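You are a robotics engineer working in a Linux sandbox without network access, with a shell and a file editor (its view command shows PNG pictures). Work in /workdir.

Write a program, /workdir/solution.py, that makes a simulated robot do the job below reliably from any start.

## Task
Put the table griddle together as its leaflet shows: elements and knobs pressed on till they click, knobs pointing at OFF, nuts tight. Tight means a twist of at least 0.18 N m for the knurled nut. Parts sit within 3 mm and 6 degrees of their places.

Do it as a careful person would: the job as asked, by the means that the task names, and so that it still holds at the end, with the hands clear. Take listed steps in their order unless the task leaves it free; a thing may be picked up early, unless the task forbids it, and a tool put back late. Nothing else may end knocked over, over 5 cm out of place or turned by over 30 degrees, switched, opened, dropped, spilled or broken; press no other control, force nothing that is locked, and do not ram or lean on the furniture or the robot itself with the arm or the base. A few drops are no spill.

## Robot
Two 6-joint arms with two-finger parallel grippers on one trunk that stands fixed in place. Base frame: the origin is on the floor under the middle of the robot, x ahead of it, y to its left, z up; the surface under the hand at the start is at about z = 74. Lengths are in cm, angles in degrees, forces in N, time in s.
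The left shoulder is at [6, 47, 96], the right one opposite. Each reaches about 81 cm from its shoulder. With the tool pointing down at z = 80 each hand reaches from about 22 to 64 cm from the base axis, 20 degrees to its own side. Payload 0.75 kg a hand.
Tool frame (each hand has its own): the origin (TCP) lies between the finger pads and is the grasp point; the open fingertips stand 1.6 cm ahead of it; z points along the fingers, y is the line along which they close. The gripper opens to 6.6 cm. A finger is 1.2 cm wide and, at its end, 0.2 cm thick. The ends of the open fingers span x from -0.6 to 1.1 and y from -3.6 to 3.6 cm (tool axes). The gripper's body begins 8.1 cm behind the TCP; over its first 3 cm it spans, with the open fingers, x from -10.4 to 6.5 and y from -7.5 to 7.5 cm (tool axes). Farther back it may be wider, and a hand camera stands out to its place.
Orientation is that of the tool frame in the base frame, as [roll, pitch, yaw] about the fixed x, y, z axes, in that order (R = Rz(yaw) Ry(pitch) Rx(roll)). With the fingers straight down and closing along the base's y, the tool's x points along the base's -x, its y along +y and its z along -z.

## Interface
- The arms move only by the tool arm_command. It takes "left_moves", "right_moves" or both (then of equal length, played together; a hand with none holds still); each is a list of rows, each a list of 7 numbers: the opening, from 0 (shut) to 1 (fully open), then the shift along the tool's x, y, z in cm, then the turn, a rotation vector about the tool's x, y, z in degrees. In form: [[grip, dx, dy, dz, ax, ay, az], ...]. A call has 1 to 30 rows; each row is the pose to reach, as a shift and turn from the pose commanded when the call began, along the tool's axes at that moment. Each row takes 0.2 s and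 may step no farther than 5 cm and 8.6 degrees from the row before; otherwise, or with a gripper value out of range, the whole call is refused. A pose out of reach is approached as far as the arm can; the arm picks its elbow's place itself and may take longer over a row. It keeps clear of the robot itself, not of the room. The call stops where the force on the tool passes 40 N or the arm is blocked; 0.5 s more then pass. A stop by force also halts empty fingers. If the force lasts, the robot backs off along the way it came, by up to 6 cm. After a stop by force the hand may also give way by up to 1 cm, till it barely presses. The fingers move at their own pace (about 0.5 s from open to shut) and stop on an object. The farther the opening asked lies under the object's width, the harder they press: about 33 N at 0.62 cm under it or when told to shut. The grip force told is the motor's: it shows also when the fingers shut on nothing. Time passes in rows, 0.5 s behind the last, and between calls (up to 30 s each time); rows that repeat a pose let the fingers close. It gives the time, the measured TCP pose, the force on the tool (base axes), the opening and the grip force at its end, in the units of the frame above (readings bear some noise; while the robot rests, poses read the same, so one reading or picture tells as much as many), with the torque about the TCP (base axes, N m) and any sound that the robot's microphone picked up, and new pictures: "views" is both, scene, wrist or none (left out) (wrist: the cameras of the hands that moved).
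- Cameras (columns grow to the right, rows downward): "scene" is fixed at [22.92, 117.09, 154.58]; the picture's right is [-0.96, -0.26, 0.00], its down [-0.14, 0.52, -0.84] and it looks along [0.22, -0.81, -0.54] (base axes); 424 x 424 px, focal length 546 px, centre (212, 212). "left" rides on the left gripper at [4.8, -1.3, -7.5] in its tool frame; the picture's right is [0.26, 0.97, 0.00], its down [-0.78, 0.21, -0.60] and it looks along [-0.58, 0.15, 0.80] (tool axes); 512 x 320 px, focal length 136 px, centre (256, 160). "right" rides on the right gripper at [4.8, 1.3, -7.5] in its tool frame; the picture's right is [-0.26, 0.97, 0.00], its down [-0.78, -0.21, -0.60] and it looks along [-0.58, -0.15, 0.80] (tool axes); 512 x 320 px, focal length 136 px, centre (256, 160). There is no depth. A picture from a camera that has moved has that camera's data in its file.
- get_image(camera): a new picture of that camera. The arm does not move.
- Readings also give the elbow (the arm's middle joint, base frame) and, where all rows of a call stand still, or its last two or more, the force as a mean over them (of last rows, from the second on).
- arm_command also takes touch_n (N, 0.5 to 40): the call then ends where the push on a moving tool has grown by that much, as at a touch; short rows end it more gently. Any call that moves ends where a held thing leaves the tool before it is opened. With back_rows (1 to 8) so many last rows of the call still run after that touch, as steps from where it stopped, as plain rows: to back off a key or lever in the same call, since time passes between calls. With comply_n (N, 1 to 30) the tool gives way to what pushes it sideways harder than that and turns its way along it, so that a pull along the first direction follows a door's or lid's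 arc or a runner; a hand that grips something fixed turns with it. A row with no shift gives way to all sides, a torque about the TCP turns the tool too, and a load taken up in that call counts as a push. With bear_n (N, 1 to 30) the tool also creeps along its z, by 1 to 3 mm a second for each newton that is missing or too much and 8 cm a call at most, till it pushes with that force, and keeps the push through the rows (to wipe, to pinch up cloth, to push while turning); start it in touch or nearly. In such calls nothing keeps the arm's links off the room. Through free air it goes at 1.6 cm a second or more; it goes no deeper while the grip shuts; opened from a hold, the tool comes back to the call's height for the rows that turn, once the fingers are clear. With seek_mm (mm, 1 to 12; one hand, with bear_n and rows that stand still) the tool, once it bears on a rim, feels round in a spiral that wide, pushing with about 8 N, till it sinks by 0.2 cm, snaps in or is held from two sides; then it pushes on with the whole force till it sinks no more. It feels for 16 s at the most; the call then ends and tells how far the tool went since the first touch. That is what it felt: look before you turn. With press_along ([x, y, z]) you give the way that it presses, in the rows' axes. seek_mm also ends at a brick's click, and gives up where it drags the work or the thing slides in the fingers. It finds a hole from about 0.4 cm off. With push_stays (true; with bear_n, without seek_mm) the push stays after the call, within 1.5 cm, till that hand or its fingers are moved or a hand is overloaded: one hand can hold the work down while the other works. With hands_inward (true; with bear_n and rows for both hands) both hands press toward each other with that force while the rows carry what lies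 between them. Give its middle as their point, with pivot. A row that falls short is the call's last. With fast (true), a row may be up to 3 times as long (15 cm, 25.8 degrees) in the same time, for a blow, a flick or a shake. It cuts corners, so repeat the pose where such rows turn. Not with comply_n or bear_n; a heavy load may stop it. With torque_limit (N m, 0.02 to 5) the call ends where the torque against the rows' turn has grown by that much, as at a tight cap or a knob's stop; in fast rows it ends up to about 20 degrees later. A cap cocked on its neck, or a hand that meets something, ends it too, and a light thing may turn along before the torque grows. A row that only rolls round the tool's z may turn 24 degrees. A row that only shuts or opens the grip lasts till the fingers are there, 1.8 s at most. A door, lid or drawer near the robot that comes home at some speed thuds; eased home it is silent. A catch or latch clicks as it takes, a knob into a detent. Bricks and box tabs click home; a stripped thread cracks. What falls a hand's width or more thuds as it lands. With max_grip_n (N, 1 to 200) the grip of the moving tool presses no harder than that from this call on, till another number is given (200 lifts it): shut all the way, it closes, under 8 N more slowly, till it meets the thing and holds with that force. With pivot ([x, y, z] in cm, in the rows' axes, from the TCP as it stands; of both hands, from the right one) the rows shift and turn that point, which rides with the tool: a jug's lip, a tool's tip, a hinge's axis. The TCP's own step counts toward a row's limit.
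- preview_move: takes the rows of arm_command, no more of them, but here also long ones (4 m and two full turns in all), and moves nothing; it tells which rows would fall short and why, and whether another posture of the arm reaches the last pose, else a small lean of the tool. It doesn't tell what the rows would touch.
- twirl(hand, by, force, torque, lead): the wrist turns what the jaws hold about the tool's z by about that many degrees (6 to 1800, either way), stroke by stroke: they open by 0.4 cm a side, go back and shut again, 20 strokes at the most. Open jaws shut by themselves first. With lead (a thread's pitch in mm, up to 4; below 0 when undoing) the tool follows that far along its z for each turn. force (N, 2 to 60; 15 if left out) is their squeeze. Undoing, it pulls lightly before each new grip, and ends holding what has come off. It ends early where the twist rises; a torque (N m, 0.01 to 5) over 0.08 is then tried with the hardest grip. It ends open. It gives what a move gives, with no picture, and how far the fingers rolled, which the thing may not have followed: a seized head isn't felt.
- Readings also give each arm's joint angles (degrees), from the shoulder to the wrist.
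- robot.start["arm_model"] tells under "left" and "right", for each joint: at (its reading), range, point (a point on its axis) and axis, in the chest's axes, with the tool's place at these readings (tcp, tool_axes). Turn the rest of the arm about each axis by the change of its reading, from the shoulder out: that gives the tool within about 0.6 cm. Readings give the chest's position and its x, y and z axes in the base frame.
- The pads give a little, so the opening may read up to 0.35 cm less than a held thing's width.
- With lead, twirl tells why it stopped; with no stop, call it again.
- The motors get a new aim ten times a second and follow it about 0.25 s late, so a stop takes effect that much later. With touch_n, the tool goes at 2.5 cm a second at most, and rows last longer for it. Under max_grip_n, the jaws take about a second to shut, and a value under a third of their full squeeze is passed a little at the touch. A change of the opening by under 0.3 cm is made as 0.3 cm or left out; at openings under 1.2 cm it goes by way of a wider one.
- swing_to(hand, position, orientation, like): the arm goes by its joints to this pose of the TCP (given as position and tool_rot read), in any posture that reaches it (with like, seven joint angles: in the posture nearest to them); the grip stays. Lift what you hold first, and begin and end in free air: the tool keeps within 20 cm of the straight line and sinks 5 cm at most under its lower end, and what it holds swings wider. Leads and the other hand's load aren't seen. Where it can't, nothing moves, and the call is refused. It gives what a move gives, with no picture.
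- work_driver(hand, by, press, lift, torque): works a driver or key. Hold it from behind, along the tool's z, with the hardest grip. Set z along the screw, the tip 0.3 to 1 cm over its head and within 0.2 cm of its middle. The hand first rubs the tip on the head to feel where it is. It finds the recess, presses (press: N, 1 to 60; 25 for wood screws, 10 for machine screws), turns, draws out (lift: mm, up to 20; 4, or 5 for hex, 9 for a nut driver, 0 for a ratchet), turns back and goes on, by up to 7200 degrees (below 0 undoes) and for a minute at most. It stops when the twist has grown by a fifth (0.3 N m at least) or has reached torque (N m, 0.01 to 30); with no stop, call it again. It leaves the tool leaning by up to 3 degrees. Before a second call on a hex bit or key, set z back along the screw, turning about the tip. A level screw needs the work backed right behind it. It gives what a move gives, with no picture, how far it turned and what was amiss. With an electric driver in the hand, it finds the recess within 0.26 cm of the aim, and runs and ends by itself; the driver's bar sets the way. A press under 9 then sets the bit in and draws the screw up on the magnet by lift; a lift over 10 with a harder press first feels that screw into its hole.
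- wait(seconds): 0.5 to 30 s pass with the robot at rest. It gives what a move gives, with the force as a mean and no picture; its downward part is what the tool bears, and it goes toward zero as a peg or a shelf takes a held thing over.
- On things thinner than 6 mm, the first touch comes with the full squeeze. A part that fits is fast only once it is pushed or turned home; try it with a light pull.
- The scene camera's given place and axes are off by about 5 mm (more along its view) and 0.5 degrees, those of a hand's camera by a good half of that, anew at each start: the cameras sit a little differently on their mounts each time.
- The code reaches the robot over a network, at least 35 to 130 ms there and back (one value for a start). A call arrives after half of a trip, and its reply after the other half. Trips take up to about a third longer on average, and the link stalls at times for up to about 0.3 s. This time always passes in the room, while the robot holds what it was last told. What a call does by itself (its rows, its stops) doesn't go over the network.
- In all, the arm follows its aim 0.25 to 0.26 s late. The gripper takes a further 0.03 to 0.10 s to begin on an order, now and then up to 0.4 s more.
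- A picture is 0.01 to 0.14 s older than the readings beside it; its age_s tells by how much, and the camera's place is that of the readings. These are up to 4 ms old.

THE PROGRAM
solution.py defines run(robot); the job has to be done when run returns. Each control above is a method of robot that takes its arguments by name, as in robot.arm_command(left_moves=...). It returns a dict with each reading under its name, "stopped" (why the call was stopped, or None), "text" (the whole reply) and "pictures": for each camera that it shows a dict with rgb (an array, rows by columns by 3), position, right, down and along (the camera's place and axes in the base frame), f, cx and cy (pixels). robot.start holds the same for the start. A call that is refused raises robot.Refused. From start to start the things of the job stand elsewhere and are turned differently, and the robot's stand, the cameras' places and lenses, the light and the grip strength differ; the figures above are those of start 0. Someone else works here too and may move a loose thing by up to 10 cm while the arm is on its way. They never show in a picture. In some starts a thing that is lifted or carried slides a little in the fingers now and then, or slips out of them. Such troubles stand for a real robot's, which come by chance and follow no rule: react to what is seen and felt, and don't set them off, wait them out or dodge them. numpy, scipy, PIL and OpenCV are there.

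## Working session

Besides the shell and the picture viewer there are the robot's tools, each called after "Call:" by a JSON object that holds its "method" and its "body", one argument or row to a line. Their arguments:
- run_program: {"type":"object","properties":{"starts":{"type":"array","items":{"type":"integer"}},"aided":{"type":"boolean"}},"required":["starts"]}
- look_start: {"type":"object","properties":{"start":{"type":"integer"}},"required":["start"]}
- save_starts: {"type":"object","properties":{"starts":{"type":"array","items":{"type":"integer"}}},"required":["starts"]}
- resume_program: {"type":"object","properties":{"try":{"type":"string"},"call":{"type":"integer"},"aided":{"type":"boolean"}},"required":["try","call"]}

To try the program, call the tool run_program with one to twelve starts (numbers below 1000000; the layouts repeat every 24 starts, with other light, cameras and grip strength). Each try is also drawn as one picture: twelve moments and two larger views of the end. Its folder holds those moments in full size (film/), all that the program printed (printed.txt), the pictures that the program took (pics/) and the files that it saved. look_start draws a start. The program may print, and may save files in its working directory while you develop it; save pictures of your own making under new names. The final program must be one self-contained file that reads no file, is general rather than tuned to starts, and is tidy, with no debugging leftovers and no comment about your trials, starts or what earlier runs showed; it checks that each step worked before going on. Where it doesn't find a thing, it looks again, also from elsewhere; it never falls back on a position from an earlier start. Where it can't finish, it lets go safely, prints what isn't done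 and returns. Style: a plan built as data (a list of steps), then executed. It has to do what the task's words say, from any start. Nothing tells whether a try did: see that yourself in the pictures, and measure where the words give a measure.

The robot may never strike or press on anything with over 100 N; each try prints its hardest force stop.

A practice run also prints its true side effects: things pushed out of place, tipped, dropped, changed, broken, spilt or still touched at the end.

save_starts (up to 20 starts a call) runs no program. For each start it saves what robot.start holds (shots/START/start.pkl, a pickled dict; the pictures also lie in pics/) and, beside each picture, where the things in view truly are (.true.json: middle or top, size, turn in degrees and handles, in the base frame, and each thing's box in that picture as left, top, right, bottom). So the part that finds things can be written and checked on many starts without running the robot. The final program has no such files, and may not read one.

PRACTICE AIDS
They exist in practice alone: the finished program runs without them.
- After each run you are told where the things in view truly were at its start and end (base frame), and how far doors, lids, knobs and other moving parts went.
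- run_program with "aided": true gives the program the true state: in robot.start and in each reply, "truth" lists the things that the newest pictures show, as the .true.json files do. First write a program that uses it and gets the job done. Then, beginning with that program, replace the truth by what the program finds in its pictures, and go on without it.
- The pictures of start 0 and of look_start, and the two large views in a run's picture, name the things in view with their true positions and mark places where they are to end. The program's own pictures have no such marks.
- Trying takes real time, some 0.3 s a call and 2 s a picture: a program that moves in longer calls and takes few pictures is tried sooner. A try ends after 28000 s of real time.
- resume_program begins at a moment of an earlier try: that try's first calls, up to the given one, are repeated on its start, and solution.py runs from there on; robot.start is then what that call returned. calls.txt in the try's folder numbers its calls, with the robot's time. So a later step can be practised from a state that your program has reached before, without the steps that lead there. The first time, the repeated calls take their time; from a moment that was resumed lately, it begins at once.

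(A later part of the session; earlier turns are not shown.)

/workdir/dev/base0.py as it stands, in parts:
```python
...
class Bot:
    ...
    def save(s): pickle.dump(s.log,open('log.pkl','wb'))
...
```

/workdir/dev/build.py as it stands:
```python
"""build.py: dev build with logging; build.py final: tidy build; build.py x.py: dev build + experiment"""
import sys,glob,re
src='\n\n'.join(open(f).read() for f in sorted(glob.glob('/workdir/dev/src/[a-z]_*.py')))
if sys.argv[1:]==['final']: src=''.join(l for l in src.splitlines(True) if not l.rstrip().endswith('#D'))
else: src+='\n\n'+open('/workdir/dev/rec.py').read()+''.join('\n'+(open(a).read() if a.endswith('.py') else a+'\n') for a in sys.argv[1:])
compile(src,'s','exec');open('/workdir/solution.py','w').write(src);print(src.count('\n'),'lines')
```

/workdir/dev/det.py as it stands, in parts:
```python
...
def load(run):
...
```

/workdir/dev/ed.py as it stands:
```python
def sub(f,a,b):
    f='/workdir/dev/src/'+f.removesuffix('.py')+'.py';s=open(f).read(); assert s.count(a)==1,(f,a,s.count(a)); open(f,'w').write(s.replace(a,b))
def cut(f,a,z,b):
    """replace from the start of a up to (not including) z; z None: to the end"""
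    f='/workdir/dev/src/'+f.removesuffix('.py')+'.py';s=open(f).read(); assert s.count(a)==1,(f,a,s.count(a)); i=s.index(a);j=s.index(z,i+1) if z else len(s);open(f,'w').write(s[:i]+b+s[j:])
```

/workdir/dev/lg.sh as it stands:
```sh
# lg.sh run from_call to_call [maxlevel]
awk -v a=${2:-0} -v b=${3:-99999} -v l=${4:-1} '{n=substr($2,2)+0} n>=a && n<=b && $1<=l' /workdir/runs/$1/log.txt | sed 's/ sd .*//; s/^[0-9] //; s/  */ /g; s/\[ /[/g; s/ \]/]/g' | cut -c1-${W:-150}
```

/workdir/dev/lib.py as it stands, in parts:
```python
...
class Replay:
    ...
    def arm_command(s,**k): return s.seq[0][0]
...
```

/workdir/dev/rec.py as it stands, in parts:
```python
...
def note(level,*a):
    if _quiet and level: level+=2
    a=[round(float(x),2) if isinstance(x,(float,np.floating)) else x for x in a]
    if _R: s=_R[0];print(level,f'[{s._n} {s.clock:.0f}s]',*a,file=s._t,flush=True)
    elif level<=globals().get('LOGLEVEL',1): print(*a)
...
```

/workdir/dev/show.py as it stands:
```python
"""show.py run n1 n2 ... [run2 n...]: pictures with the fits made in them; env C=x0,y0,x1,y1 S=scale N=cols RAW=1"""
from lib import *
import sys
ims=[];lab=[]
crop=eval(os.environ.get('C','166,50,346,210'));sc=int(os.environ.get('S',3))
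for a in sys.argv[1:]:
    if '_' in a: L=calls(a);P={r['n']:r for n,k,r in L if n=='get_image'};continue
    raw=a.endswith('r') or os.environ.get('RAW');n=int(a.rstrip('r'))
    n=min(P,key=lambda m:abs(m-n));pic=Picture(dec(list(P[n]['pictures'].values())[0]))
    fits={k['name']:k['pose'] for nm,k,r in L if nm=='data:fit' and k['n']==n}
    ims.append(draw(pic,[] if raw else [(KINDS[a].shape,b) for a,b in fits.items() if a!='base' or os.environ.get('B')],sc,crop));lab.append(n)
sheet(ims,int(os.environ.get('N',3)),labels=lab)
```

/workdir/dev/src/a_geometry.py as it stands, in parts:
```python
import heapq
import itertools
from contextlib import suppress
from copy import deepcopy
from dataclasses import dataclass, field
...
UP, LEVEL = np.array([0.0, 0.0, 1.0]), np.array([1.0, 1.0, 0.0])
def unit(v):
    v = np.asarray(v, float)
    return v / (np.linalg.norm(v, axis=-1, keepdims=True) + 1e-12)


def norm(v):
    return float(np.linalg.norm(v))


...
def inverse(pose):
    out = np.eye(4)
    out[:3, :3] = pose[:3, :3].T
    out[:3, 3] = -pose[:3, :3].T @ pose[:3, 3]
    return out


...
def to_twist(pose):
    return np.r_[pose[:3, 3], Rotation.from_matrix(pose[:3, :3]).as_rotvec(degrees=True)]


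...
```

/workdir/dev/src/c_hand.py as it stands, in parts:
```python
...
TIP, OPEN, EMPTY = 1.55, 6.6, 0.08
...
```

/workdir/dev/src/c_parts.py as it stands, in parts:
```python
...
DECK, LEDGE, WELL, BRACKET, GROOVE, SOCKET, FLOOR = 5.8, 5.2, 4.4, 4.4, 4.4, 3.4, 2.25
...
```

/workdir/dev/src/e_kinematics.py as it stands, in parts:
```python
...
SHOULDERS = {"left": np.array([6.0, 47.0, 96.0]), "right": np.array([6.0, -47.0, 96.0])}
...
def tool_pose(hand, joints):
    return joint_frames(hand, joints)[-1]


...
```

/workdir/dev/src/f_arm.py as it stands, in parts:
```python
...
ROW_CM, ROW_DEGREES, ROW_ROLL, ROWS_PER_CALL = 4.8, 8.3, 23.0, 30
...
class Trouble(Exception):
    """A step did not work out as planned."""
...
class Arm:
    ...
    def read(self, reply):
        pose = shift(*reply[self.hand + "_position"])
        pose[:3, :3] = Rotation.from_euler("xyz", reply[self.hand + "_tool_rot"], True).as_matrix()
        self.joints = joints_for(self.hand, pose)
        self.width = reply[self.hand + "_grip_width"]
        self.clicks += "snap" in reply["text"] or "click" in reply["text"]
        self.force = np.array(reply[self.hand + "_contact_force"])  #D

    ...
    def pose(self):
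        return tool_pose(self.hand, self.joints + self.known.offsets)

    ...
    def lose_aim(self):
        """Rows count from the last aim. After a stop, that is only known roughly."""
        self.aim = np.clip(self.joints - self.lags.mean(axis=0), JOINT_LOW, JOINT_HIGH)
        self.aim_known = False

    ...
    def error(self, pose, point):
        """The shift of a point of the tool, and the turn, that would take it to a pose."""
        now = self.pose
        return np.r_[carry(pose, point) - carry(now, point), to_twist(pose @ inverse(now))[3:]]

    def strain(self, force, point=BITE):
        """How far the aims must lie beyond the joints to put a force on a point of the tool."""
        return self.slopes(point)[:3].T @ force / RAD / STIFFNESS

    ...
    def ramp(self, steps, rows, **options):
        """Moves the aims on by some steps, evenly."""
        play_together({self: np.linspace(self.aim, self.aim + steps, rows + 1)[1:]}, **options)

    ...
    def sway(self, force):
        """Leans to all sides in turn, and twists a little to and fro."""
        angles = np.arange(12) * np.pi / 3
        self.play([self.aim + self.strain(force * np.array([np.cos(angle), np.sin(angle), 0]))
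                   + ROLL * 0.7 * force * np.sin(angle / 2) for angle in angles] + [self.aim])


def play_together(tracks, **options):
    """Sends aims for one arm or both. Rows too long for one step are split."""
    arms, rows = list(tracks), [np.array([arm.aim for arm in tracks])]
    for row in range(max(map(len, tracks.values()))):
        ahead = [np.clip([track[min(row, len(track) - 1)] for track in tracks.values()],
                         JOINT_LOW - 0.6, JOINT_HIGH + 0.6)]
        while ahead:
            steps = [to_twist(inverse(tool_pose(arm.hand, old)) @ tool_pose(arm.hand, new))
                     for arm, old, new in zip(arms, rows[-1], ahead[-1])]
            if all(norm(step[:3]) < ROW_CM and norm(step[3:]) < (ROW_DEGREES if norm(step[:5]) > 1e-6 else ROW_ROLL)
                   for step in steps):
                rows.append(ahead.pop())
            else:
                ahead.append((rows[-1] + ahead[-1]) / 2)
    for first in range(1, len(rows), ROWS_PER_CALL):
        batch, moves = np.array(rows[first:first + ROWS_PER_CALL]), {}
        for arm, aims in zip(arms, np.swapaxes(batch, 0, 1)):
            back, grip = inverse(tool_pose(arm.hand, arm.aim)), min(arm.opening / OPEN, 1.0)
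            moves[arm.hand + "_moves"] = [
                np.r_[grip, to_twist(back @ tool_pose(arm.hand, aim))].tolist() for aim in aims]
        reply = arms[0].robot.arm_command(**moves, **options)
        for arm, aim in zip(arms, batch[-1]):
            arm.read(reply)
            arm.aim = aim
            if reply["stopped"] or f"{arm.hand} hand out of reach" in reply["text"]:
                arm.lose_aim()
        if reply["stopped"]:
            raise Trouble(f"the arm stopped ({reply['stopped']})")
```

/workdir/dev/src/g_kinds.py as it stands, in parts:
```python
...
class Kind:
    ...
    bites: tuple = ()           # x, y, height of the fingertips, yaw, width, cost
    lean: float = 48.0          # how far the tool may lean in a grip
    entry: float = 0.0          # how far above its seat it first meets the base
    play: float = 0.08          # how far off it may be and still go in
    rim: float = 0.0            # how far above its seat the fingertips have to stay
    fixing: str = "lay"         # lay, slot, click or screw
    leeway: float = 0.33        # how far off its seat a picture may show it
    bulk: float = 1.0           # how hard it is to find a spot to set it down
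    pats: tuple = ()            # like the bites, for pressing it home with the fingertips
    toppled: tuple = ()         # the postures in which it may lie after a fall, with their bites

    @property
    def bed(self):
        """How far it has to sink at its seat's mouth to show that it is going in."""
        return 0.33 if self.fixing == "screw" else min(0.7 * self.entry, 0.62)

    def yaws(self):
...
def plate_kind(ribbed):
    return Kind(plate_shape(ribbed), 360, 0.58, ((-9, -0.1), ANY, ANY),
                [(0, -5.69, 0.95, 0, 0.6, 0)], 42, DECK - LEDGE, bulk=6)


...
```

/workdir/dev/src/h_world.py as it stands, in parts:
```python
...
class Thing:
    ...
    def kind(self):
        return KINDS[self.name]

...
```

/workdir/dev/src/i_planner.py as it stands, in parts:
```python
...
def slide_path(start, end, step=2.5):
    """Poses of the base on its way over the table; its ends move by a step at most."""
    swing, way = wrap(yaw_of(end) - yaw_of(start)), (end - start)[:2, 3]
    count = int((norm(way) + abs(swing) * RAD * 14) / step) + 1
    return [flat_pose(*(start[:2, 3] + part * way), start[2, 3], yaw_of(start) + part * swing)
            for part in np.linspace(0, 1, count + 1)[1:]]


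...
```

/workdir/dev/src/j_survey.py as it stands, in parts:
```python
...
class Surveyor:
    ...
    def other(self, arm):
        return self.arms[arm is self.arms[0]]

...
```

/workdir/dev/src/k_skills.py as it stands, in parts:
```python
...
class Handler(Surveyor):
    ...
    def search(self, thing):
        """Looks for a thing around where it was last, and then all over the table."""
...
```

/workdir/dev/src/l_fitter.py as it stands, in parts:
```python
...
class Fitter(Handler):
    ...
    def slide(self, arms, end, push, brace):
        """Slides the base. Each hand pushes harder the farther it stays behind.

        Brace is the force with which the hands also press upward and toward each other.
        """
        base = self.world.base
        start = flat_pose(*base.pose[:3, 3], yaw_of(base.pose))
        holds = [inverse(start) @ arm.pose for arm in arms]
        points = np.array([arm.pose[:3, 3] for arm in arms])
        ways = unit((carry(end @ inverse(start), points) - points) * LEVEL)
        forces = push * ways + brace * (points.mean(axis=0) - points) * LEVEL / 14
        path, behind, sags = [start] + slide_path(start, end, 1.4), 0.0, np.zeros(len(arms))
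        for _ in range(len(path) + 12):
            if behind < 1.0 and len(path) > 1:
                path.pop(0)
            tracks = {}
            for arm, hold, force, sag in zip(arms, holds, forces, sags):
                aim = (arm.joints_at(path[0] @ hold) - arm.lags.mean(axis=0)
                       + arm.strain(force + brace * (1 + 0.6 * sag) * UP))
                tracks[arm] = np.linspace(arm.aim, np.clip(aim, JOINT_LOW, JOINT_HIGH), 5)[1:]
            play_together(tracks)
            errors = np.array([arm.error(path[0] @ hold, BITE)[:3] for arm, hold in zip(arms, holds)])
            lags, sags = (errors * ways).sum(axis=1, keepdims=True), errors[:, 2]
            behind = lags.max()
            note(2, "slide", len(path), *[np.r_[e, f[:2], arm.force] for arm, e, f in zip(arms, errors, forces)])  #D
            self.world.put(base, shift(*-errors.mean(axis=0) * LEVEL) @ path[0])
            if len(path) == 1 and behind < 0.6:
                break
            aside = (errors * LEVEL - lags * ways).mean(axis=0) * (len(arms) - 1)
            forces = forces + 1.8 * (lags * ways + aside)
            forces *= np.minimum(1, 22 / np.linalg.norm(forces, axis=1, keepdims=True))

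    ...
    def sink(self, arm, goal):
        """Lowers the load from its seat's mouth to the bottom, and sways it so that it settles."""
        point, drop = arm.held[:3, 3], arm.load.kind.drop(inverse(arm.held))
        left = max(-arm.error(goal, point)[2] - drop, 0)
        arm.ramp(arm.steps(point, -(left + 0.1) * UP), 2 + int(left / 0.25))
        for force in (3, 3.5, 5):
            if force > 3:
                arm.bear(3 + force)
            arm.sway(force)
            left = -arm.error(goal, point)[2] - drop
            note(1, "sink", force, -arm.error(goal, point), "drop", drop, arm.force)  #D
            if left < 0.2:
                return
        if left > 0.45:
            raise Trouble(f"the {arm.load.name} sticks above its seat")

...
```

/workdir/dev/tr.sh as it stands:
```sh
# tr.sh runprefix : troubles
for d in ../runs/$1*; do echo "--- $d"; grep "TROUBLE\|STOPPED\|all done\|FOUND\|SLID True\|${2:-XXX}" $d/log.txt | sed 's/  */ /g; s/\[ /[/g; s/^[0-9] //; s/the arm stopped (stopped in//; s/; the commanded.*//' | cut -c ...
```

View /workdir/v/a.png

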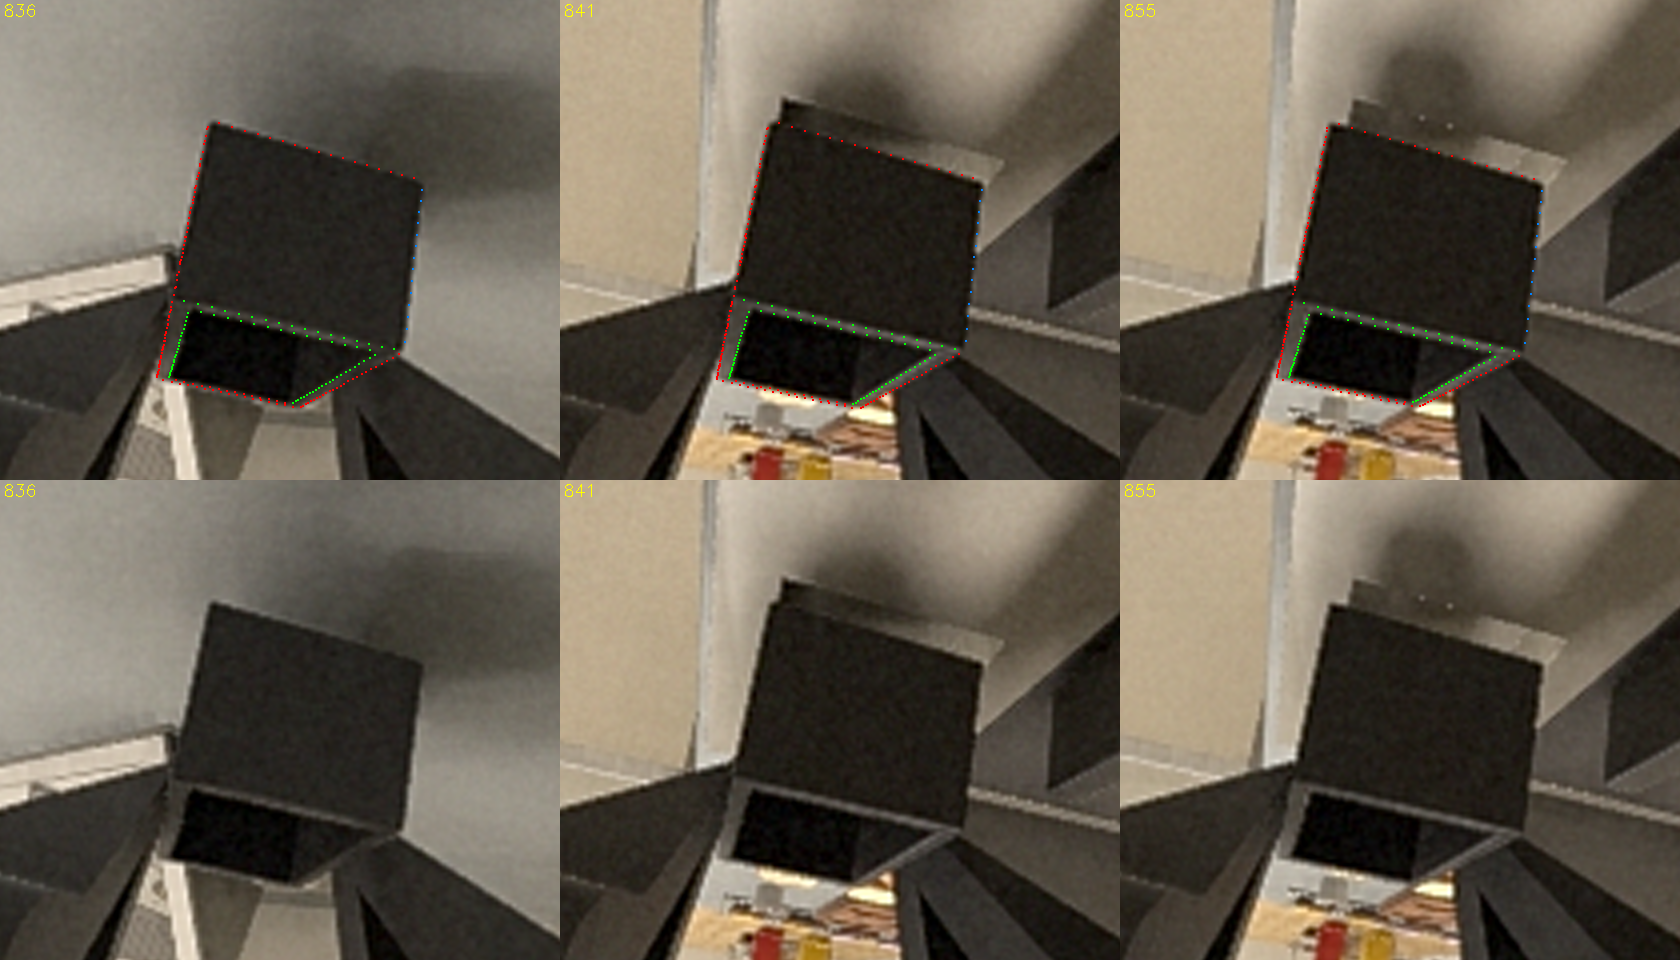

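```bash
cd /workdir/dev; head -20 src/a_geometry.py; cat > e1.py <<'E'
from ed import *
cut('f_arm','    for first in range(1, len(rows), ROWS_PER_CALL):',None,'''    first = 1
    while first < len(rows):
        batch, moves = np.array(rows[first:first + ROWS_PER_CALL]), {}
        for arm, aims in zip(arms, np.swapaxes(batch, 0, 1)):
            back, grip = inverse(tool_pose(arm.hand, arm.aim)), min(arm.opening / OPEN, 1.0)
            moves[arm.hand + "_moves"] = [
                np.r_[grip, to_twist(back @ tool_pose(arm.hand, aim))].tolist() for aim in aims]
        reply = arms[0].robot.arm_command(**moves, **options)
        for arm, aim in zip(arms, batch[-1]):
            arm.read(reply)
            arm.aim = aim
            if reply["stopped"] or f"{arm.hand} hand out of reach" in reply["text"]:
                arm.lose_aim()
        # A call also ends where open fingers come off a thing that both have touched; that does no harm.
        came_off = re.search(r"row (\\d+).*left the tool", reply["stopped"] or "")
        if came_off and all(arm.opening for arm in arms):
            first = min(first + int(came_off[1]), len(rows) - 1)
        elif reply["stopped"]:
            raise Trouble(f"the arm stopped ({reply['stopped']})")
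        else:
            first += ROWS_PER_CALL
''')
sub('a_geometry','import itertools\n','import itertools\nimport re\n')
sub('f_arm','''_contact_force"])  #D''','''_contact_force"])''')
sub('l_fitter','''        Brace is the force with which the hands also press upward and toward each other.
''','''        Brace is the force with which a hand also presses upward, and away from its shoulder.
''')
sub('l_fitter','''        forces = push * ways + brace * (points.mean(axis=0) - points) * LEVEL / 14
        path, behind, sags = [start] + slide_path(start, end, 1.4), 0.0, np.zeros(len(arms))
''','''        outward = unit((points - [SHOULDERS[arm.hand] for arm in arms]) * LEVEL)
        forces = push * ways + 0.7 * brace * np.cross(ways, np.cross(outward, ways))
        path, behind, sags = [start] + slide_path(start, end, 1.2), 0.0, np.zeros(len(arms))
''')
sub('l_fitter','''            forces = forces + 1.8 * (lags * ways + aside)
''','''            strains = np.array([[max(norm(arm.force) - 27, 0)] for arm in arms])
            forces = forces + (1.8 * lags + 0.25 * strains.sum() - 0.6 * strains) * ways + 1.8 * aside
''')
sub('l_fitter','''        for force in (3, 3.5, 5):
            if force > 3:
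''','''        if arm.load.kind.snug:
            steps = arm.strain(arm.load.pose[:3, :3] @ arm.load.kind.snug)
            arm.ramp(steps, 3)
            arm.sway(3)
            note(1, "snug", -arm.error(goal, point), arm.force)  #D
            arm.ramp(-steps, 2)
        for force in (3, 3.5, 5):
            if force > 3:
''')
sub('g_kinds','''    pats: tuple = ()            # like''','''    snug: tuple = ()            # a force that squares it against a wall of its seat
    pats: tuple = ()            # like''')
sub('g_kinds','''DECK - LEDGE, bulk=6)''','''DECK - LEDGE, bulk=6, snug=(0, -6, 0))''')
E
python e1.py; python build.py
```

```text
import heapq
import itertools
from contextlib import suppress
from copy import deepcopy
from dataclasses import dataclass, field
from functools import cache, lru_cache

import cv2
import numpy as np
from scipy.spatial.transform import Rotation

cv2.setNumThreads(1)

# --------------------------------------------------------------------------------------
# Geometry. Poses are 4x4 matrices, lengths are in cm and angles in degrees.
# --------------------------------------------------------------------------------------

RAD = np.pi / 180
UP, LEVEL = np.array([0.0, 0.0, 1.0]), np.array([1.0, 1.0, 0.0])

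2704 lines
```

Call:
{"method": "run_program", "body": {
  "starts": [57,58,60,61]
}}

```text
start 57: the program ran to its end; ended at 1831 s after 954 calls; force stops 0; side effects: none; picture: runs/032_start57/film.png
truly, at the start (base frame, cm): griddle base middle [53.2, -0.4, 77.5], turned -90.0 degrees; long splash guard middle [43.9, -35.4, 77.7], turned 0.0 degrees; grease cup middle [35.4, -15.8, 75.4], turned -27.0 degrees; ceramic rest middle [26.8, -37.4, 74.6], turned 79.0 degrees; ribbed plate middle [33.0, 25.5, 75.3], turned -90.0 degrees; lock pin middle [39.6, 7.5, 75.5], turned 43.0 degrees; side handle middle [30.9, 37.5, 74.7], turned -61.0 degrees; short splash guard middle [36.2, -38.6, 77.7], turned 0.0 degrees; ceramic rest middle [68.5, -27.9, 74.6], turned 28.0 degrees; flat plate middle [50.3, 25.1, 75.3], turned -88.0 degrees; lock pin middle [34.8, 2.4, 75.5], turned 168.0 degrees; side handle middle [47.0, 38.5, 74.7], turned -18.0 degrees; short splash guard middle [51.6, -38.6, 77.7], turned 0.0 degrees; heating element middle [32.7, -26.4, 74.7], turned -90.0 degrees; knurled nut middle [60.0, 37.3, 74.6], turned 147.0 degrees; heating element middle [45.1, -27.2, 74.7], turned 90.0 degrees
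truly, at the end (base frame, cm): griddle base middle [52.7, -0.8, 77.5], turned -93.0 degrees; long splash guard middle [61.7, -1.2, 81.5], turned -93.0 degrees; grease cup middle [45.1, -10.3, 79.8], turned -93.0 degrees; ribbed plate middle [55.0, 5.4, 80.5], turned -93.0 degrees; lock pin middle [60.5, 5.1, 79.7], turned -28.0 degrees; side handle middle [55.5, 15.1, 79.1], turned -92.0 degrees; short splash guard middle [55.4, 12.3, 81.5], turned 177.0 degrees; flat plate middle [54.4, -7.2, 80.5], turned -93.0 degrees; lock pin middle [59.9, -7.4, 79.7], turned 30.0 degrees; short splash guard middle [54.0, -14.2, 81.5], turned -3.0 degrees; knurled nut middle [55.6, 15.1, 80.4], turned 51.0 degrees; control knob middle [45.1, -2.5, 81.2], turned -92.0 degrees; control knob middle [45.7, 9.1, 81.2], turned -92.0 degrees; control knob middle [45.4, 3.3, 81.2], turned -94.0 degrees; bun top middle [31.6, -48.6, 75.6], turned 90.0 degrees; bun base middle [31.6, -57.0, 75.2], turned 90.0 degrees
Trying again: the arm stopped (stopped in row 4 (left hand): the arm was blocked; the commanded pose is now the measured one)

start 58: the program ran to its end; ended at 2344 s after 1215 calls; force stops 7, the hardest at 40 N; side effects: none; picture: runs/032_start58/film.png
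truly, at the start (base frame, cm): griddle base middle [51.4, 7.8, 77.5], turned -93.0 degrees; long splash guard middle [41.1, -25.5, 77.7], turned 0.0 degrees; grease cup middle [28.0, -4.0, 75.4], turned 94.0 degrees; ceramic rest middle [58.4, -17.4, 74.6], turned 48.0 degrees; ribbed plate middle [33.7, 36.4, 75.3], turned -101.0 degrees; lock pin middle [35.6, 3.4, 75.5], turned -162.0 degrees; side handle middle [34.1, 47.4, 74.7], turned -89.0 degrees; short splash guard middle [33.4, -28.7, 77.7], turned 0.0 degrees; ceramic rest middle [69.3, -18.8, 74.6], turned 64.0 degrees; flat plate middle [49.8, 37.0, 75.3], turned -89.0 degrees; lock pin middle [36.7, -3.6, 75.5], turned -75.0 degrees; side handle middle [51.8, 49.2, 74.7], turned -71.0 degrees; short splash guard middle [48.8, -28.7, 77.7], turned 0.0 degrees; heating element middle [31.8, -16.5, 74.7], turned 76.0 degrees; knurled nut middle [67.5, 37.7, 74.6], turned 125.0 degrees; heating element middle [45.0, -17.1, 74.7], turned -93.0 degrees
truly, at the end (base frame, cm): griddle base middle [45.6, 1.7, 77.5], turned -107.0 degrees; long splash guard middle [54.5, -1.1, 81.5], turned 73.0 degrees; grease cup middle [36.1, -5.8, 79.8], turned 73.0 degrees; ribbed plate middle [49.3, 7.1, 80.5], turned -107.0 degrees; side handle middle [52.1, 16.4, 79.1], turned -106.0 degrees; short splash guard middle [51.3, 13.8, 81.5], turned 163.0 degrees; flat plate middle [45.6, -5.1, 80.5], turned -107.0 degrees; lock pin middle [50.9, -6.6, 79.7], turned -80.0 degrees; side handle middle [42.9, -14.3, 79.1], turned -107.0 degrees; short splash guard middle [43.6, -11.7, 81.5], turned -17.0 degrees; knurled nut middle [43.0, -14.2, 80.4], turned -29.0 degrees; knurled nut middle [52.2, 16.4, 80.4],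 turned -149.0 degrees; control knob middle [39.5, 7.4, 81.2], turned -106.0 degrees; control knob middle [37.8, 1.9, 81.2], turned -106.0 degrees; bun base middle [31.5, -47.0, 75.2], turned 90.0 degrees; bun top middle [31.5, -38.6, 75.6], turned 90.0 degrees
Trying again: the arm stopped (stopped in row 8 (left hand): the held thing left the tool; the commanded pose is now the measured one)
Trying again: the arm stopped (stopped in row 4 (right hand): the force on the tool passed its limit at 40 N (the readings are from after the stop); the commanded pose is now the measured one)
Trying again: the arm stopped (stopped in row 3 (right hand): the force on the tool passed its limit at 40 N (the readings are from after the stop); the commanded pose is now the measured one)
Trying again: the arm stopped (stopped in row 4 (right hand): the force on the tool passed its limit at 40 N (the readings are from after the stop); the commanded pose is now the measured one)
Trying again: the arm stopped (stopped in row 4 (right hand): the force on the tool passed its limit at 40 N (the readings are from after the stop); the commanded pose is now the measured one)
Trying again: the arm stopped (stopped in row 4 (right hand): the force on the tool passed its limit at 40 N (the readings are from after the stop); the commanded pose is now the measured one)
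Trying again: the arm stopped (stopped in row 4 (right hand): the force on the tool passed its limit at 40 N (the readings are from after the stop); the commanded pose is now the measured one)
Trying again: the arm stopped (stopped in row 4 (right hand): the force on the tool passed its limit at 40 N (the readings are from after the stop); the commanded pose is now the measured one)
The base did not slide all the way back.

start 60: the program ran to its end; ended at 1977 s after 1048 calls; force stops 0; side effects: none; picture: runs/032_start60/film.png
truly, at the start (base frame, cm): griddle base middle [51.5, -0.3, 77.5], turned -92.0 degrees; long splash guard middle [47.1, -35.6, 77.7], turned -5.0 degrees; grease cup middle [28.8, -15.0, 75.4], turned 20.0 degrees; ceramic rest middle [70.3, -30.0, 74.6], turned -112.0 degrees; ribbed plate middle [33.8, 27.3, 75.3], turned -96.0 degrees; lock pin middle [37.3, -15.4, 75.5], turned -166.0 degrees; side handle middle [32.6, 38.3, 74.7], turned -90.0 degrees; short splash guard middle [39.2, -38.2, 77.7], turned -5.0 degrees; ceramic rest middle [37.0, -3.3, 74.6], turned 73.0 degrees; flat plate middle [49.6, 27.7, 75.3], turned -87.0 degrees; lock pin middle [31.4, 8.6, 75.5], turned 84.0 degrees; side handle middle [49.6, 38.8, 74.7], turned -78.0 degrees; short splash guard middle [54.5, -39.5, 77.7], turned -5.0 degrees; heating element middle [30.0, -24.4, 74.7], turned -87.0 degrees; knurled nut middle [69.2, 31.9, 74.6], turned 131.0 degrees; heating element middle [52.9, -25.6, 74.7], turned -96.0 degrees
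truly, at the end (base frame, cm): griddle base middle [51.0, -0.5, 77.5], turned -95.0 degrees; long splash guard middle [60.3, -1.3, 81.5], turned 85.0 degrees; grease cup middle [43.1, -9.8, 79.8], turned -95.0 degrees; ribbed plate middle [53.5, 5.6, 80.5], turned -95.0 degrees; lock pin middle [57.9, -7.4, 79.7], turned -176.0 degrees; side handle middle [54.4, 15.3, 79.1], turned -95.0 degrees; short splash guard middle [54.1, 12.5, 81.5], turned 175.0 degrees; flat plate middle [52.5, -7.0, 80.5], turned -95.0 degrees; lock pin middle [59.0, 5.1, 79.7], turned 97.0 degrees; side handle middle [51.7, -16.7, 79.1], turned -95.0 degrees; short splash guard middle [51.9, -14.0, 81.5], turned -5.0 degrees; knurled nut middle [54.4, 15.2, 80.4], turned 166.0 degrees; control knob middle [44.3, 9.6, 81.2], turned -95.0 degrees; bun top middle [31.6, -48.6, 75.6], turned 90.0 degrees; bun base middle [31.6, -57.0, 75.2], turned 90.0 degrees; bun top middle [39.9, -48.6, 75.6], turned 140.0 degrees
Trying again: the arm stopped (stopped in row 4 (left hand): the arm was blocked (hand on something outside); the commanded pose is now the measured one)

start 61: the program ran to its end; ended at 1224 s after 679 calls; force stops 0; side effects: tg pin block was pushed out of place; picture: runs/032_start61/film.png
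truly, at the start (base frame, cm): griddle base middle [54.0, 0.5, 77.5], turned -91.0 degrees; long splash guard middle [53.1, -36.1, 77.7], turned -9.0 degrees; grease cup middle [36.7, -11.5, 75.4], turned 98.0 degrees; ceramic rest middle [54.2, -27.1, 74.6], turned -93.0 degrees; ribbed plate middle [34.4, 26.5, 75.3], turned -83.0 degrees; lock pin middle [56.4, -20.3, 75.5], turned -81.0 degrees; side handle middle [36.9, 37.9, 74.7], turned -89.0 degrees; short splash guard middle [45.0, -38.1, 77.7], turned -9.0 degrees; ceramic rest middle [61.7, -26.0, 74.6], turned -133.0 degrees; flat plate middle [50.2, 26.5, 75.3], turned -87.0 degrees; lock pin middle [27.1, -18.7, 75.5], turned 94.0 degrees; side handle middle [68.9, 37.6, 74.7], turned -30.0 degrees; short splash guard middle [60.2, -40.4, 77.7], turned -9.0 degrees; heating element middle [30.8, -29.0, 74.7], turned -92.0 degrees; knurled nut middle [65.2, 27.7, 74.6], turned 75.0 degrees; heating element middle [46.7, -26.2, 74.7], turned -91.0 degrees
truly, at the end (base frame, cm): griddle base middle [37.8, -4.1, 77.5], turned -75.0 degrees; long splash guard middle [53.1, -36.1, 77.7], turned -9.0 degrees; grease cup middle [31.2, -38.9, 75.4], turned 162.0 degrees; ribbed plate middle [38.1, 2.6, 80.5], turned -75.0 degrees; lock pin middle [43.5, 4.0, 79.7], turned -55.0 degrees; side handle middle [35.7, 11.9, 79.1], turned -75.0 degrees; short splash guard middle [45.0, -38.1, 77.7], turned -9.0 degrees; flat plate middle [41.4, -9.7, 80.5], turned -75.0 degrees; lock pin middle [46.7, -8.2, 79.7], turned -130.0 degrees; side handle middle [43.9, -19.0, 80.1], turned 150.0 degrees; short splash guard middle [60.2, -40.4, 77.7], turned -9.0 degrees; knurled nut middle [65.2, 27.7, 74.6],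 turned 75.0 degrees; knurled nut middle [70.7, 26.8, 74.6], turned 120.0 degrees; control knob middle [58.4, 36.8, 75.2], turned 53.0 degrees; control knob middle [27.3, 15.2, 75.2], turned -173.0 degrees; bun top middle [31.5, -48.6, 75.6], turned 90.0 degrees
Trying again: the lock pin is not seen where it should be
Trying again: the side handle does not sit right
Trying again: the side handle is not seen where it should be
Stopped, because the side handle was not found again. Not done: fit a side handle; fit a knurled nut; fit a knurled nut; fit a short guard; fit a short guard; fit a long guard; fit a grease cup; fit a knob; fit a knob; fit a knob; push the base back; put the pin block back
```

```bash
cd /workdir/dev; sh tr.sh 032 'plate.*False$\|snug' | grep -v "40 N"; W=170 sh lg.sh 032_start61 565 660 2 | grep -v "measure base\|choose"
```

```text
--- ../runs/032_start57
[363 624s] snug [-0.05 -0.09 -0.02 0.02 0.03 -0.04] [4.1 4.2 11.5]
[370 635s] CHECK ribbed plate seated 0.62 astray 0.7 share 0.42 [-0.15 -0.39 0.27] [1.13 -0.07 -0.28] False
[390 675s] snug [-0.07 -0.18 -0.07 -0.26 0.14 0.24] [3.7 6.7 8.2]
[397 685s] CHECK flat plate seated 0.57 astray 0.78 share 0.15 [-0.27 -0.42 0.3 ] [0.6 -0.19 -0.11] False
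[881 1696s] TROUBLE  row 4 (left hand): the arm was blocked
[953 1827s] == all done, cpu 103.51
--- ../runs/032_start58
[487 816s] snug [-0.1 -0.06 -0.08 0.39 0.26 0.19] [3.3 2.5 8. ]
[494 826s] CHECK ribbed plate seated 0.7 astray 0.81 share 0.3 [-0.03 -0.36 0.22] [1.43 0.36 -0.17] False
[520 880s] snug [-0.09 0.04 0.11 0.44 0.41 0.29] [5.2 5.4 13.5]
[527 889s] CHECK flat plate seated 0.63 astray 0.73 share 0.48 [-0.08 0. 0.74] [0.56 0.01 -0.17] False
[739 1319s] TROUBLE  row 8 (left hand): the held thing left the tool
[748 1330s] FOUND knurled nut [65.28 33.77 74.01] 0.02
[1214 2339s] == all done, cpu 120.55
--- ../runs/032_start60
[413 691s] snug [-0.1 -0.09 -0.07 0.47 0.19 0.01] [0.6 9.4 10.6]
[439 742s] snug [-0.05 -0.02 -0.08 -0.12 0.02 -0.03] [4.9 4.2 9.7]
[948 1776s] TROUBLE  row 4 (left hand): the arm was blocked (hand on something outside)
[1047 1972s] == all done, cpu 125.07
--- ../runs/032_start61
[324 572s] snug [-0.06 -0.03 0.01 0.3 0.15 0.15] [4.8 4.2 12. ]
[349 620s] snug [-0.03 -0.1 -0.01 -0.13 0.05 -0.03] [7.9 -0.4 10. ]
[356 630s] CHECK flat plate seated 0.57 astray 0.56 share 0.31 [0.16 -0.36 -0.09] [3.43 1.98 2.72] False
[359 639s] TROUBLE the lock pin is not seen where it should be
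[363 648s] FOUND lock pin [26.87 -21.29 74.76] 89.99
[410 732s] SLID True 0.56 0.74 3.56 [-1.06 -0.11 -1.04 0.52 7.62 -0.81]
[521 957s] TROUBLE the side handle does not sit right
[529 973s] FOUND side handle [45.52 -5.67 79.85] 0.05
[531 976s] TROUBLE the side handle is not seen where it should be
[678 1221s] STOPPED the side handle was not found again
[565 1031s] close look side handle 0.0 [46.59 -40.79]
[570 1042s] close look side handle 0.38 [38.34 12.13]
[575 1052s] close look side handle 0.21 [45.08 -22.19]
[579 1059s] close look side handle 0.53 [44.28 -19.48]
[598 1082s] candidates side handle [(0.56, 56.3, -42.5), (0.49, 46.6, -40.8), (0.26, 44.3, -33.6), (0.42, 45.2, -22.1)]
[598 1082s] candidates side handle [(0.41, 43.2, -21.2)]
[598 1082s] candidates side handle [(0.37, 44.2, -19.4), (0.28, 43.3, -19.2)]
[603 1096s] close look side handle 0.0 [56.32 -42.51]
[607 1102s] close look side handle 0.0 [46.59 -40.79]
[611 1109s] close look side handle 0.23 [45.36 -21.64]
[615 1116s] close look side handle 0.33 [43.98 -19.62]
[619 1123s] close look side handle 0.55 [44.24 -19.45]
[623 1130s] close look side handle 0.34 [43.84 -19.42]
[641 1150s] candidates side handle []
[641 1150s] candidates side handle []
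[641 1150s] candidates side handle [(0.36, 44.3, -19.4), (0.28, 42.0, -19.2)]
[645 1162s] close look side handle 0.56 [44.27 -19.45]
```

```bash
cd /workdir/dev; W=170 sh lg.sh 032_start61 478 532 2 | grep -v "measure base\|choose"; C=156,30,356,190 S=3 N=3 python show.py 032_start61 490 497 503 516 517r 519r
```

```text
[478 867s] measure side handle q 0.6 share 0.91 surprise 1.35 [-0.01 0.36 0.03 0.27 -0.16 0.09]
[478 867s] pick side handle right [41.79 -10.95 79.8] lean 0.0 skew 0 [44.73 40.09 75.71 2.82 64.89 -75.39]
[481 877s] measure side handle q 0.61 share 0.91 surprise 0.41 [-0.05 -0.11 -0.04 -0.11 0. -0.15]
[483 880s] measure side handle q 0.56 share 0.91 surprise 0.31 [0.01 0.03 -0.01 -0.09 0.01 0.16]
[485 884s] gripped 3.29 of 3.4 [-0.06 -0.08 -0.07 -0.12 -0.06 0.12]
[487 886s] measure side handle q 0.61 share 0.84 surprise 1.05 [0. 0.07 0.05 -0.15 -0.29 -0.16]
[489 892s] measure side handle q 0.8 share 0.85 surprise 0.92 [-0. 0.05 -0.02 0.01 -0.48 -0.02]
[491 895s] measure side handle q 0.78 share 0.85 surprise 0.94 [0.03 0.06 0.03 0.38 -0.3 0.02]
[492 898s] peck 0 offset [0. 0.] at [0.03 -0.04 1.6 -0.21 0.06 0.06] sunk 0.9 of 0.62
[494 903s] sink 3 [0.09 -0.01 1.03 -0.35 0.24 0.18] drop 0.8 [-4.7 -3.1 9.2]
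[496 908s] sink 3.5 [0.08 0.01 0.92 -0.55 0.2 0.58] drop 0.8 [0.7 1. 12.8]
[504 924s] pat 2.5 [0.33 -0.32 1.06 0.14 -0.47 0.41] [-1.7 -1.3 11.9]
[506 929s] pat 3.5 [0.33 -0.66 1. -0.11 0. 0.61] [-3.3 -2.6 10.9]
[508 933s] pat 5 [0.49 -1.71 0.65 -0.75 0.81 0.52] [-0.6 -2.8 10.4]
[510 938s] pat 6 [0.5 -2.76 0.13 -1.56 1.88 0.63] [0.8 -3.2 9.6]
[515 943s] CHECK side handle seated 0.26 astray 0.31 share 0.24 [0.83 0.56 0.38] [-2.06 0.36 -0.41] False
[517 947s] CHECK side handle seated 0.33 astray 0.41 share 0.58 [0.33 -0.14 -0.42] [1.73 -0.43 -0.1] False
[519 951s] CHECK side handle seated 0.29 astray 0.4 share 0.52 [0.16 -0.18 -0.81] [-2.54 -1.61 0.17] False
[521 957s] CHECK side handle seated 0.18 astray 0.33 share 0.6 [0.28 -0.17 -0.91] [-3.11 -1.62 0.37] False
[521 957s] TROUBLE the side handle does not sit right
[525 964s] measure side handle q 0.36 share 0.37 surprise 0.35 [-0.08 0.07 -0. -0.54 -0.36 -0.31]
[529 973s] candidates side handle []
[529 973s] candidates side handle [(0.56, 44.4, -20.3)]
[529 973s] candidates side handle [(0.59, 44.2, -19.4), (0.64, 45.5, -5.7)]
[529 973s] FOUND side handle [45.52 -5.67 79.85] 0.05
[529 973s] pick side handle right [45.52 -5.67 79.8] lean 12.0 skew 0 [41.89 49.23 58.85 14.32 67.27 -65.49]
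[531 976s] measure side handle q 0.42 share 0.88 surprise 0.89 [0.02 -0.5 -0.01 -0.1 -0.01 0.27]
[531 976s] TROUBLE the side handle is not seen where it should be
```

View /workdir/v/a.png

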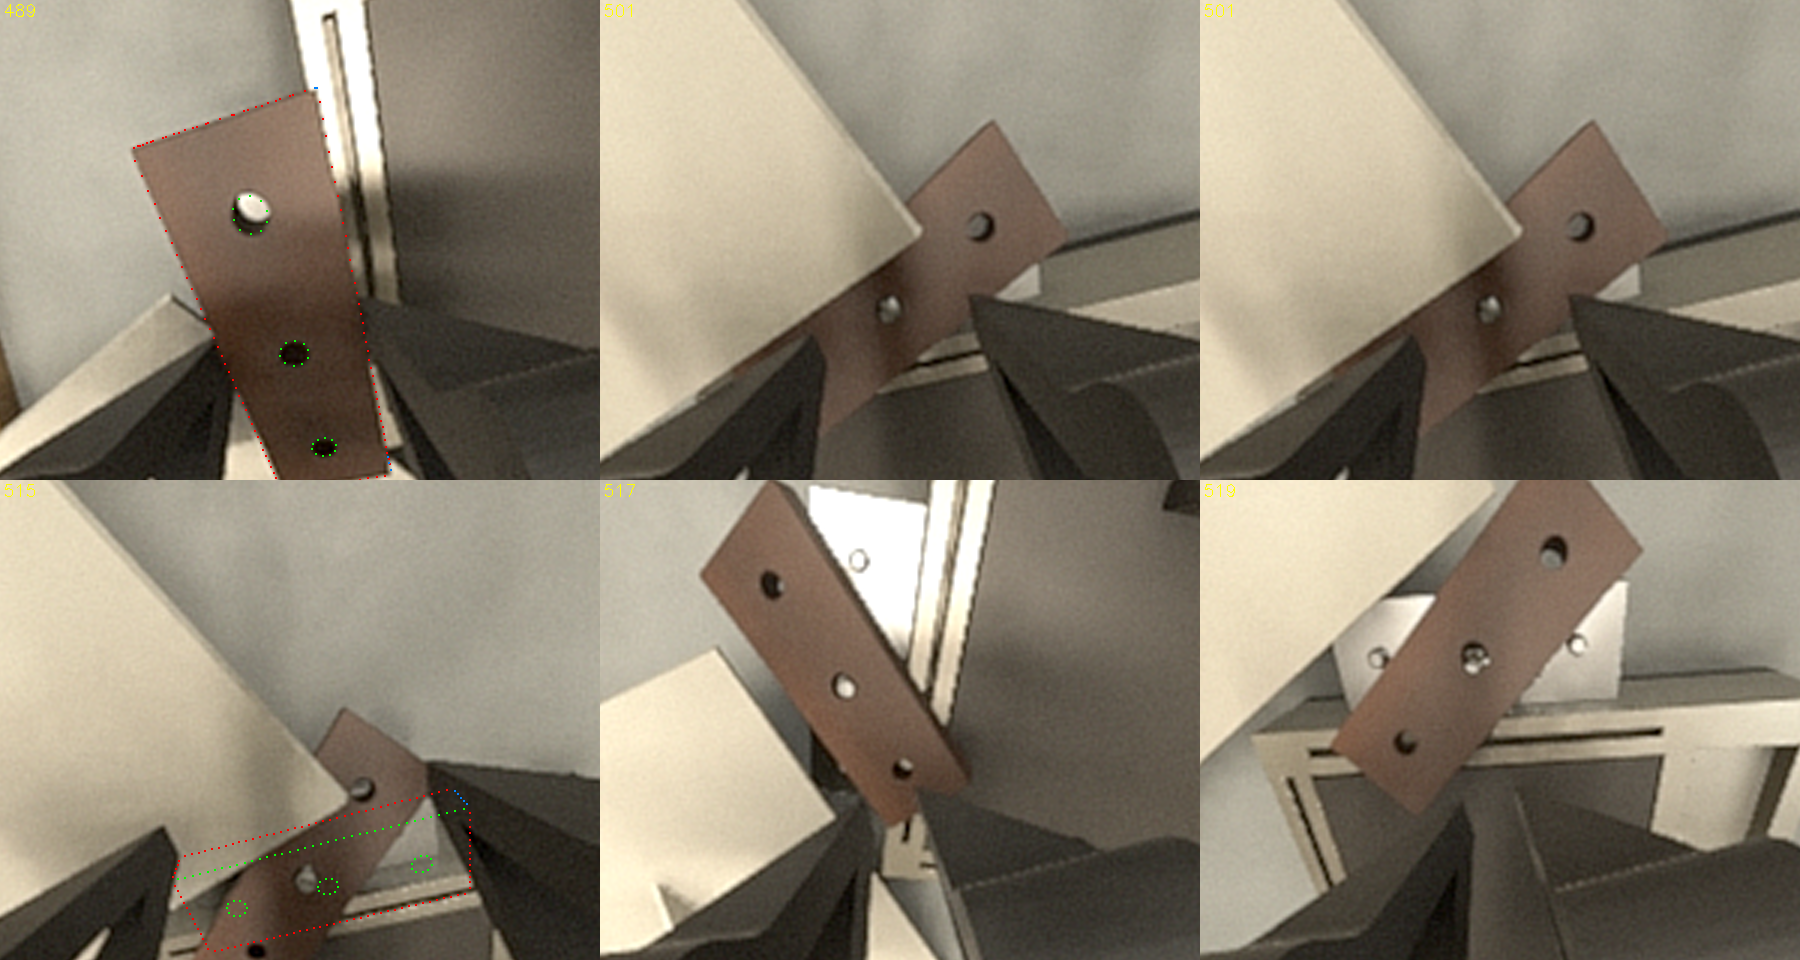

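```bash
cd /workdir/dev; C=0,0,512,320 S=1 N=3 python show.py 032_start61 478r 489r 491r 501r 517r 519r; python - <<'E'
from PIL import Image
import glob
f=sorted(glob.glob('/workdir/runs/032_start61/film/*'))
a=Image.open('/workdir/v/a.png');print(a.size)
o=Image.new('RGB',(1536,1040));o.paste(a,(0,0))
for k,i in enumerate((0,9,11)):o.paste(Image.open(f[i]).crop((64,0,576,400)),(512*k,640))
o.save('/workdir/v/a.png')
E
grep corner ../runs/032_start61/log.txt
```

```text
(1536, 640)
1 [74 103s] corner [23.6 44.4] 0.0 leaflet [ 44.8 -46.4] -3.0
```

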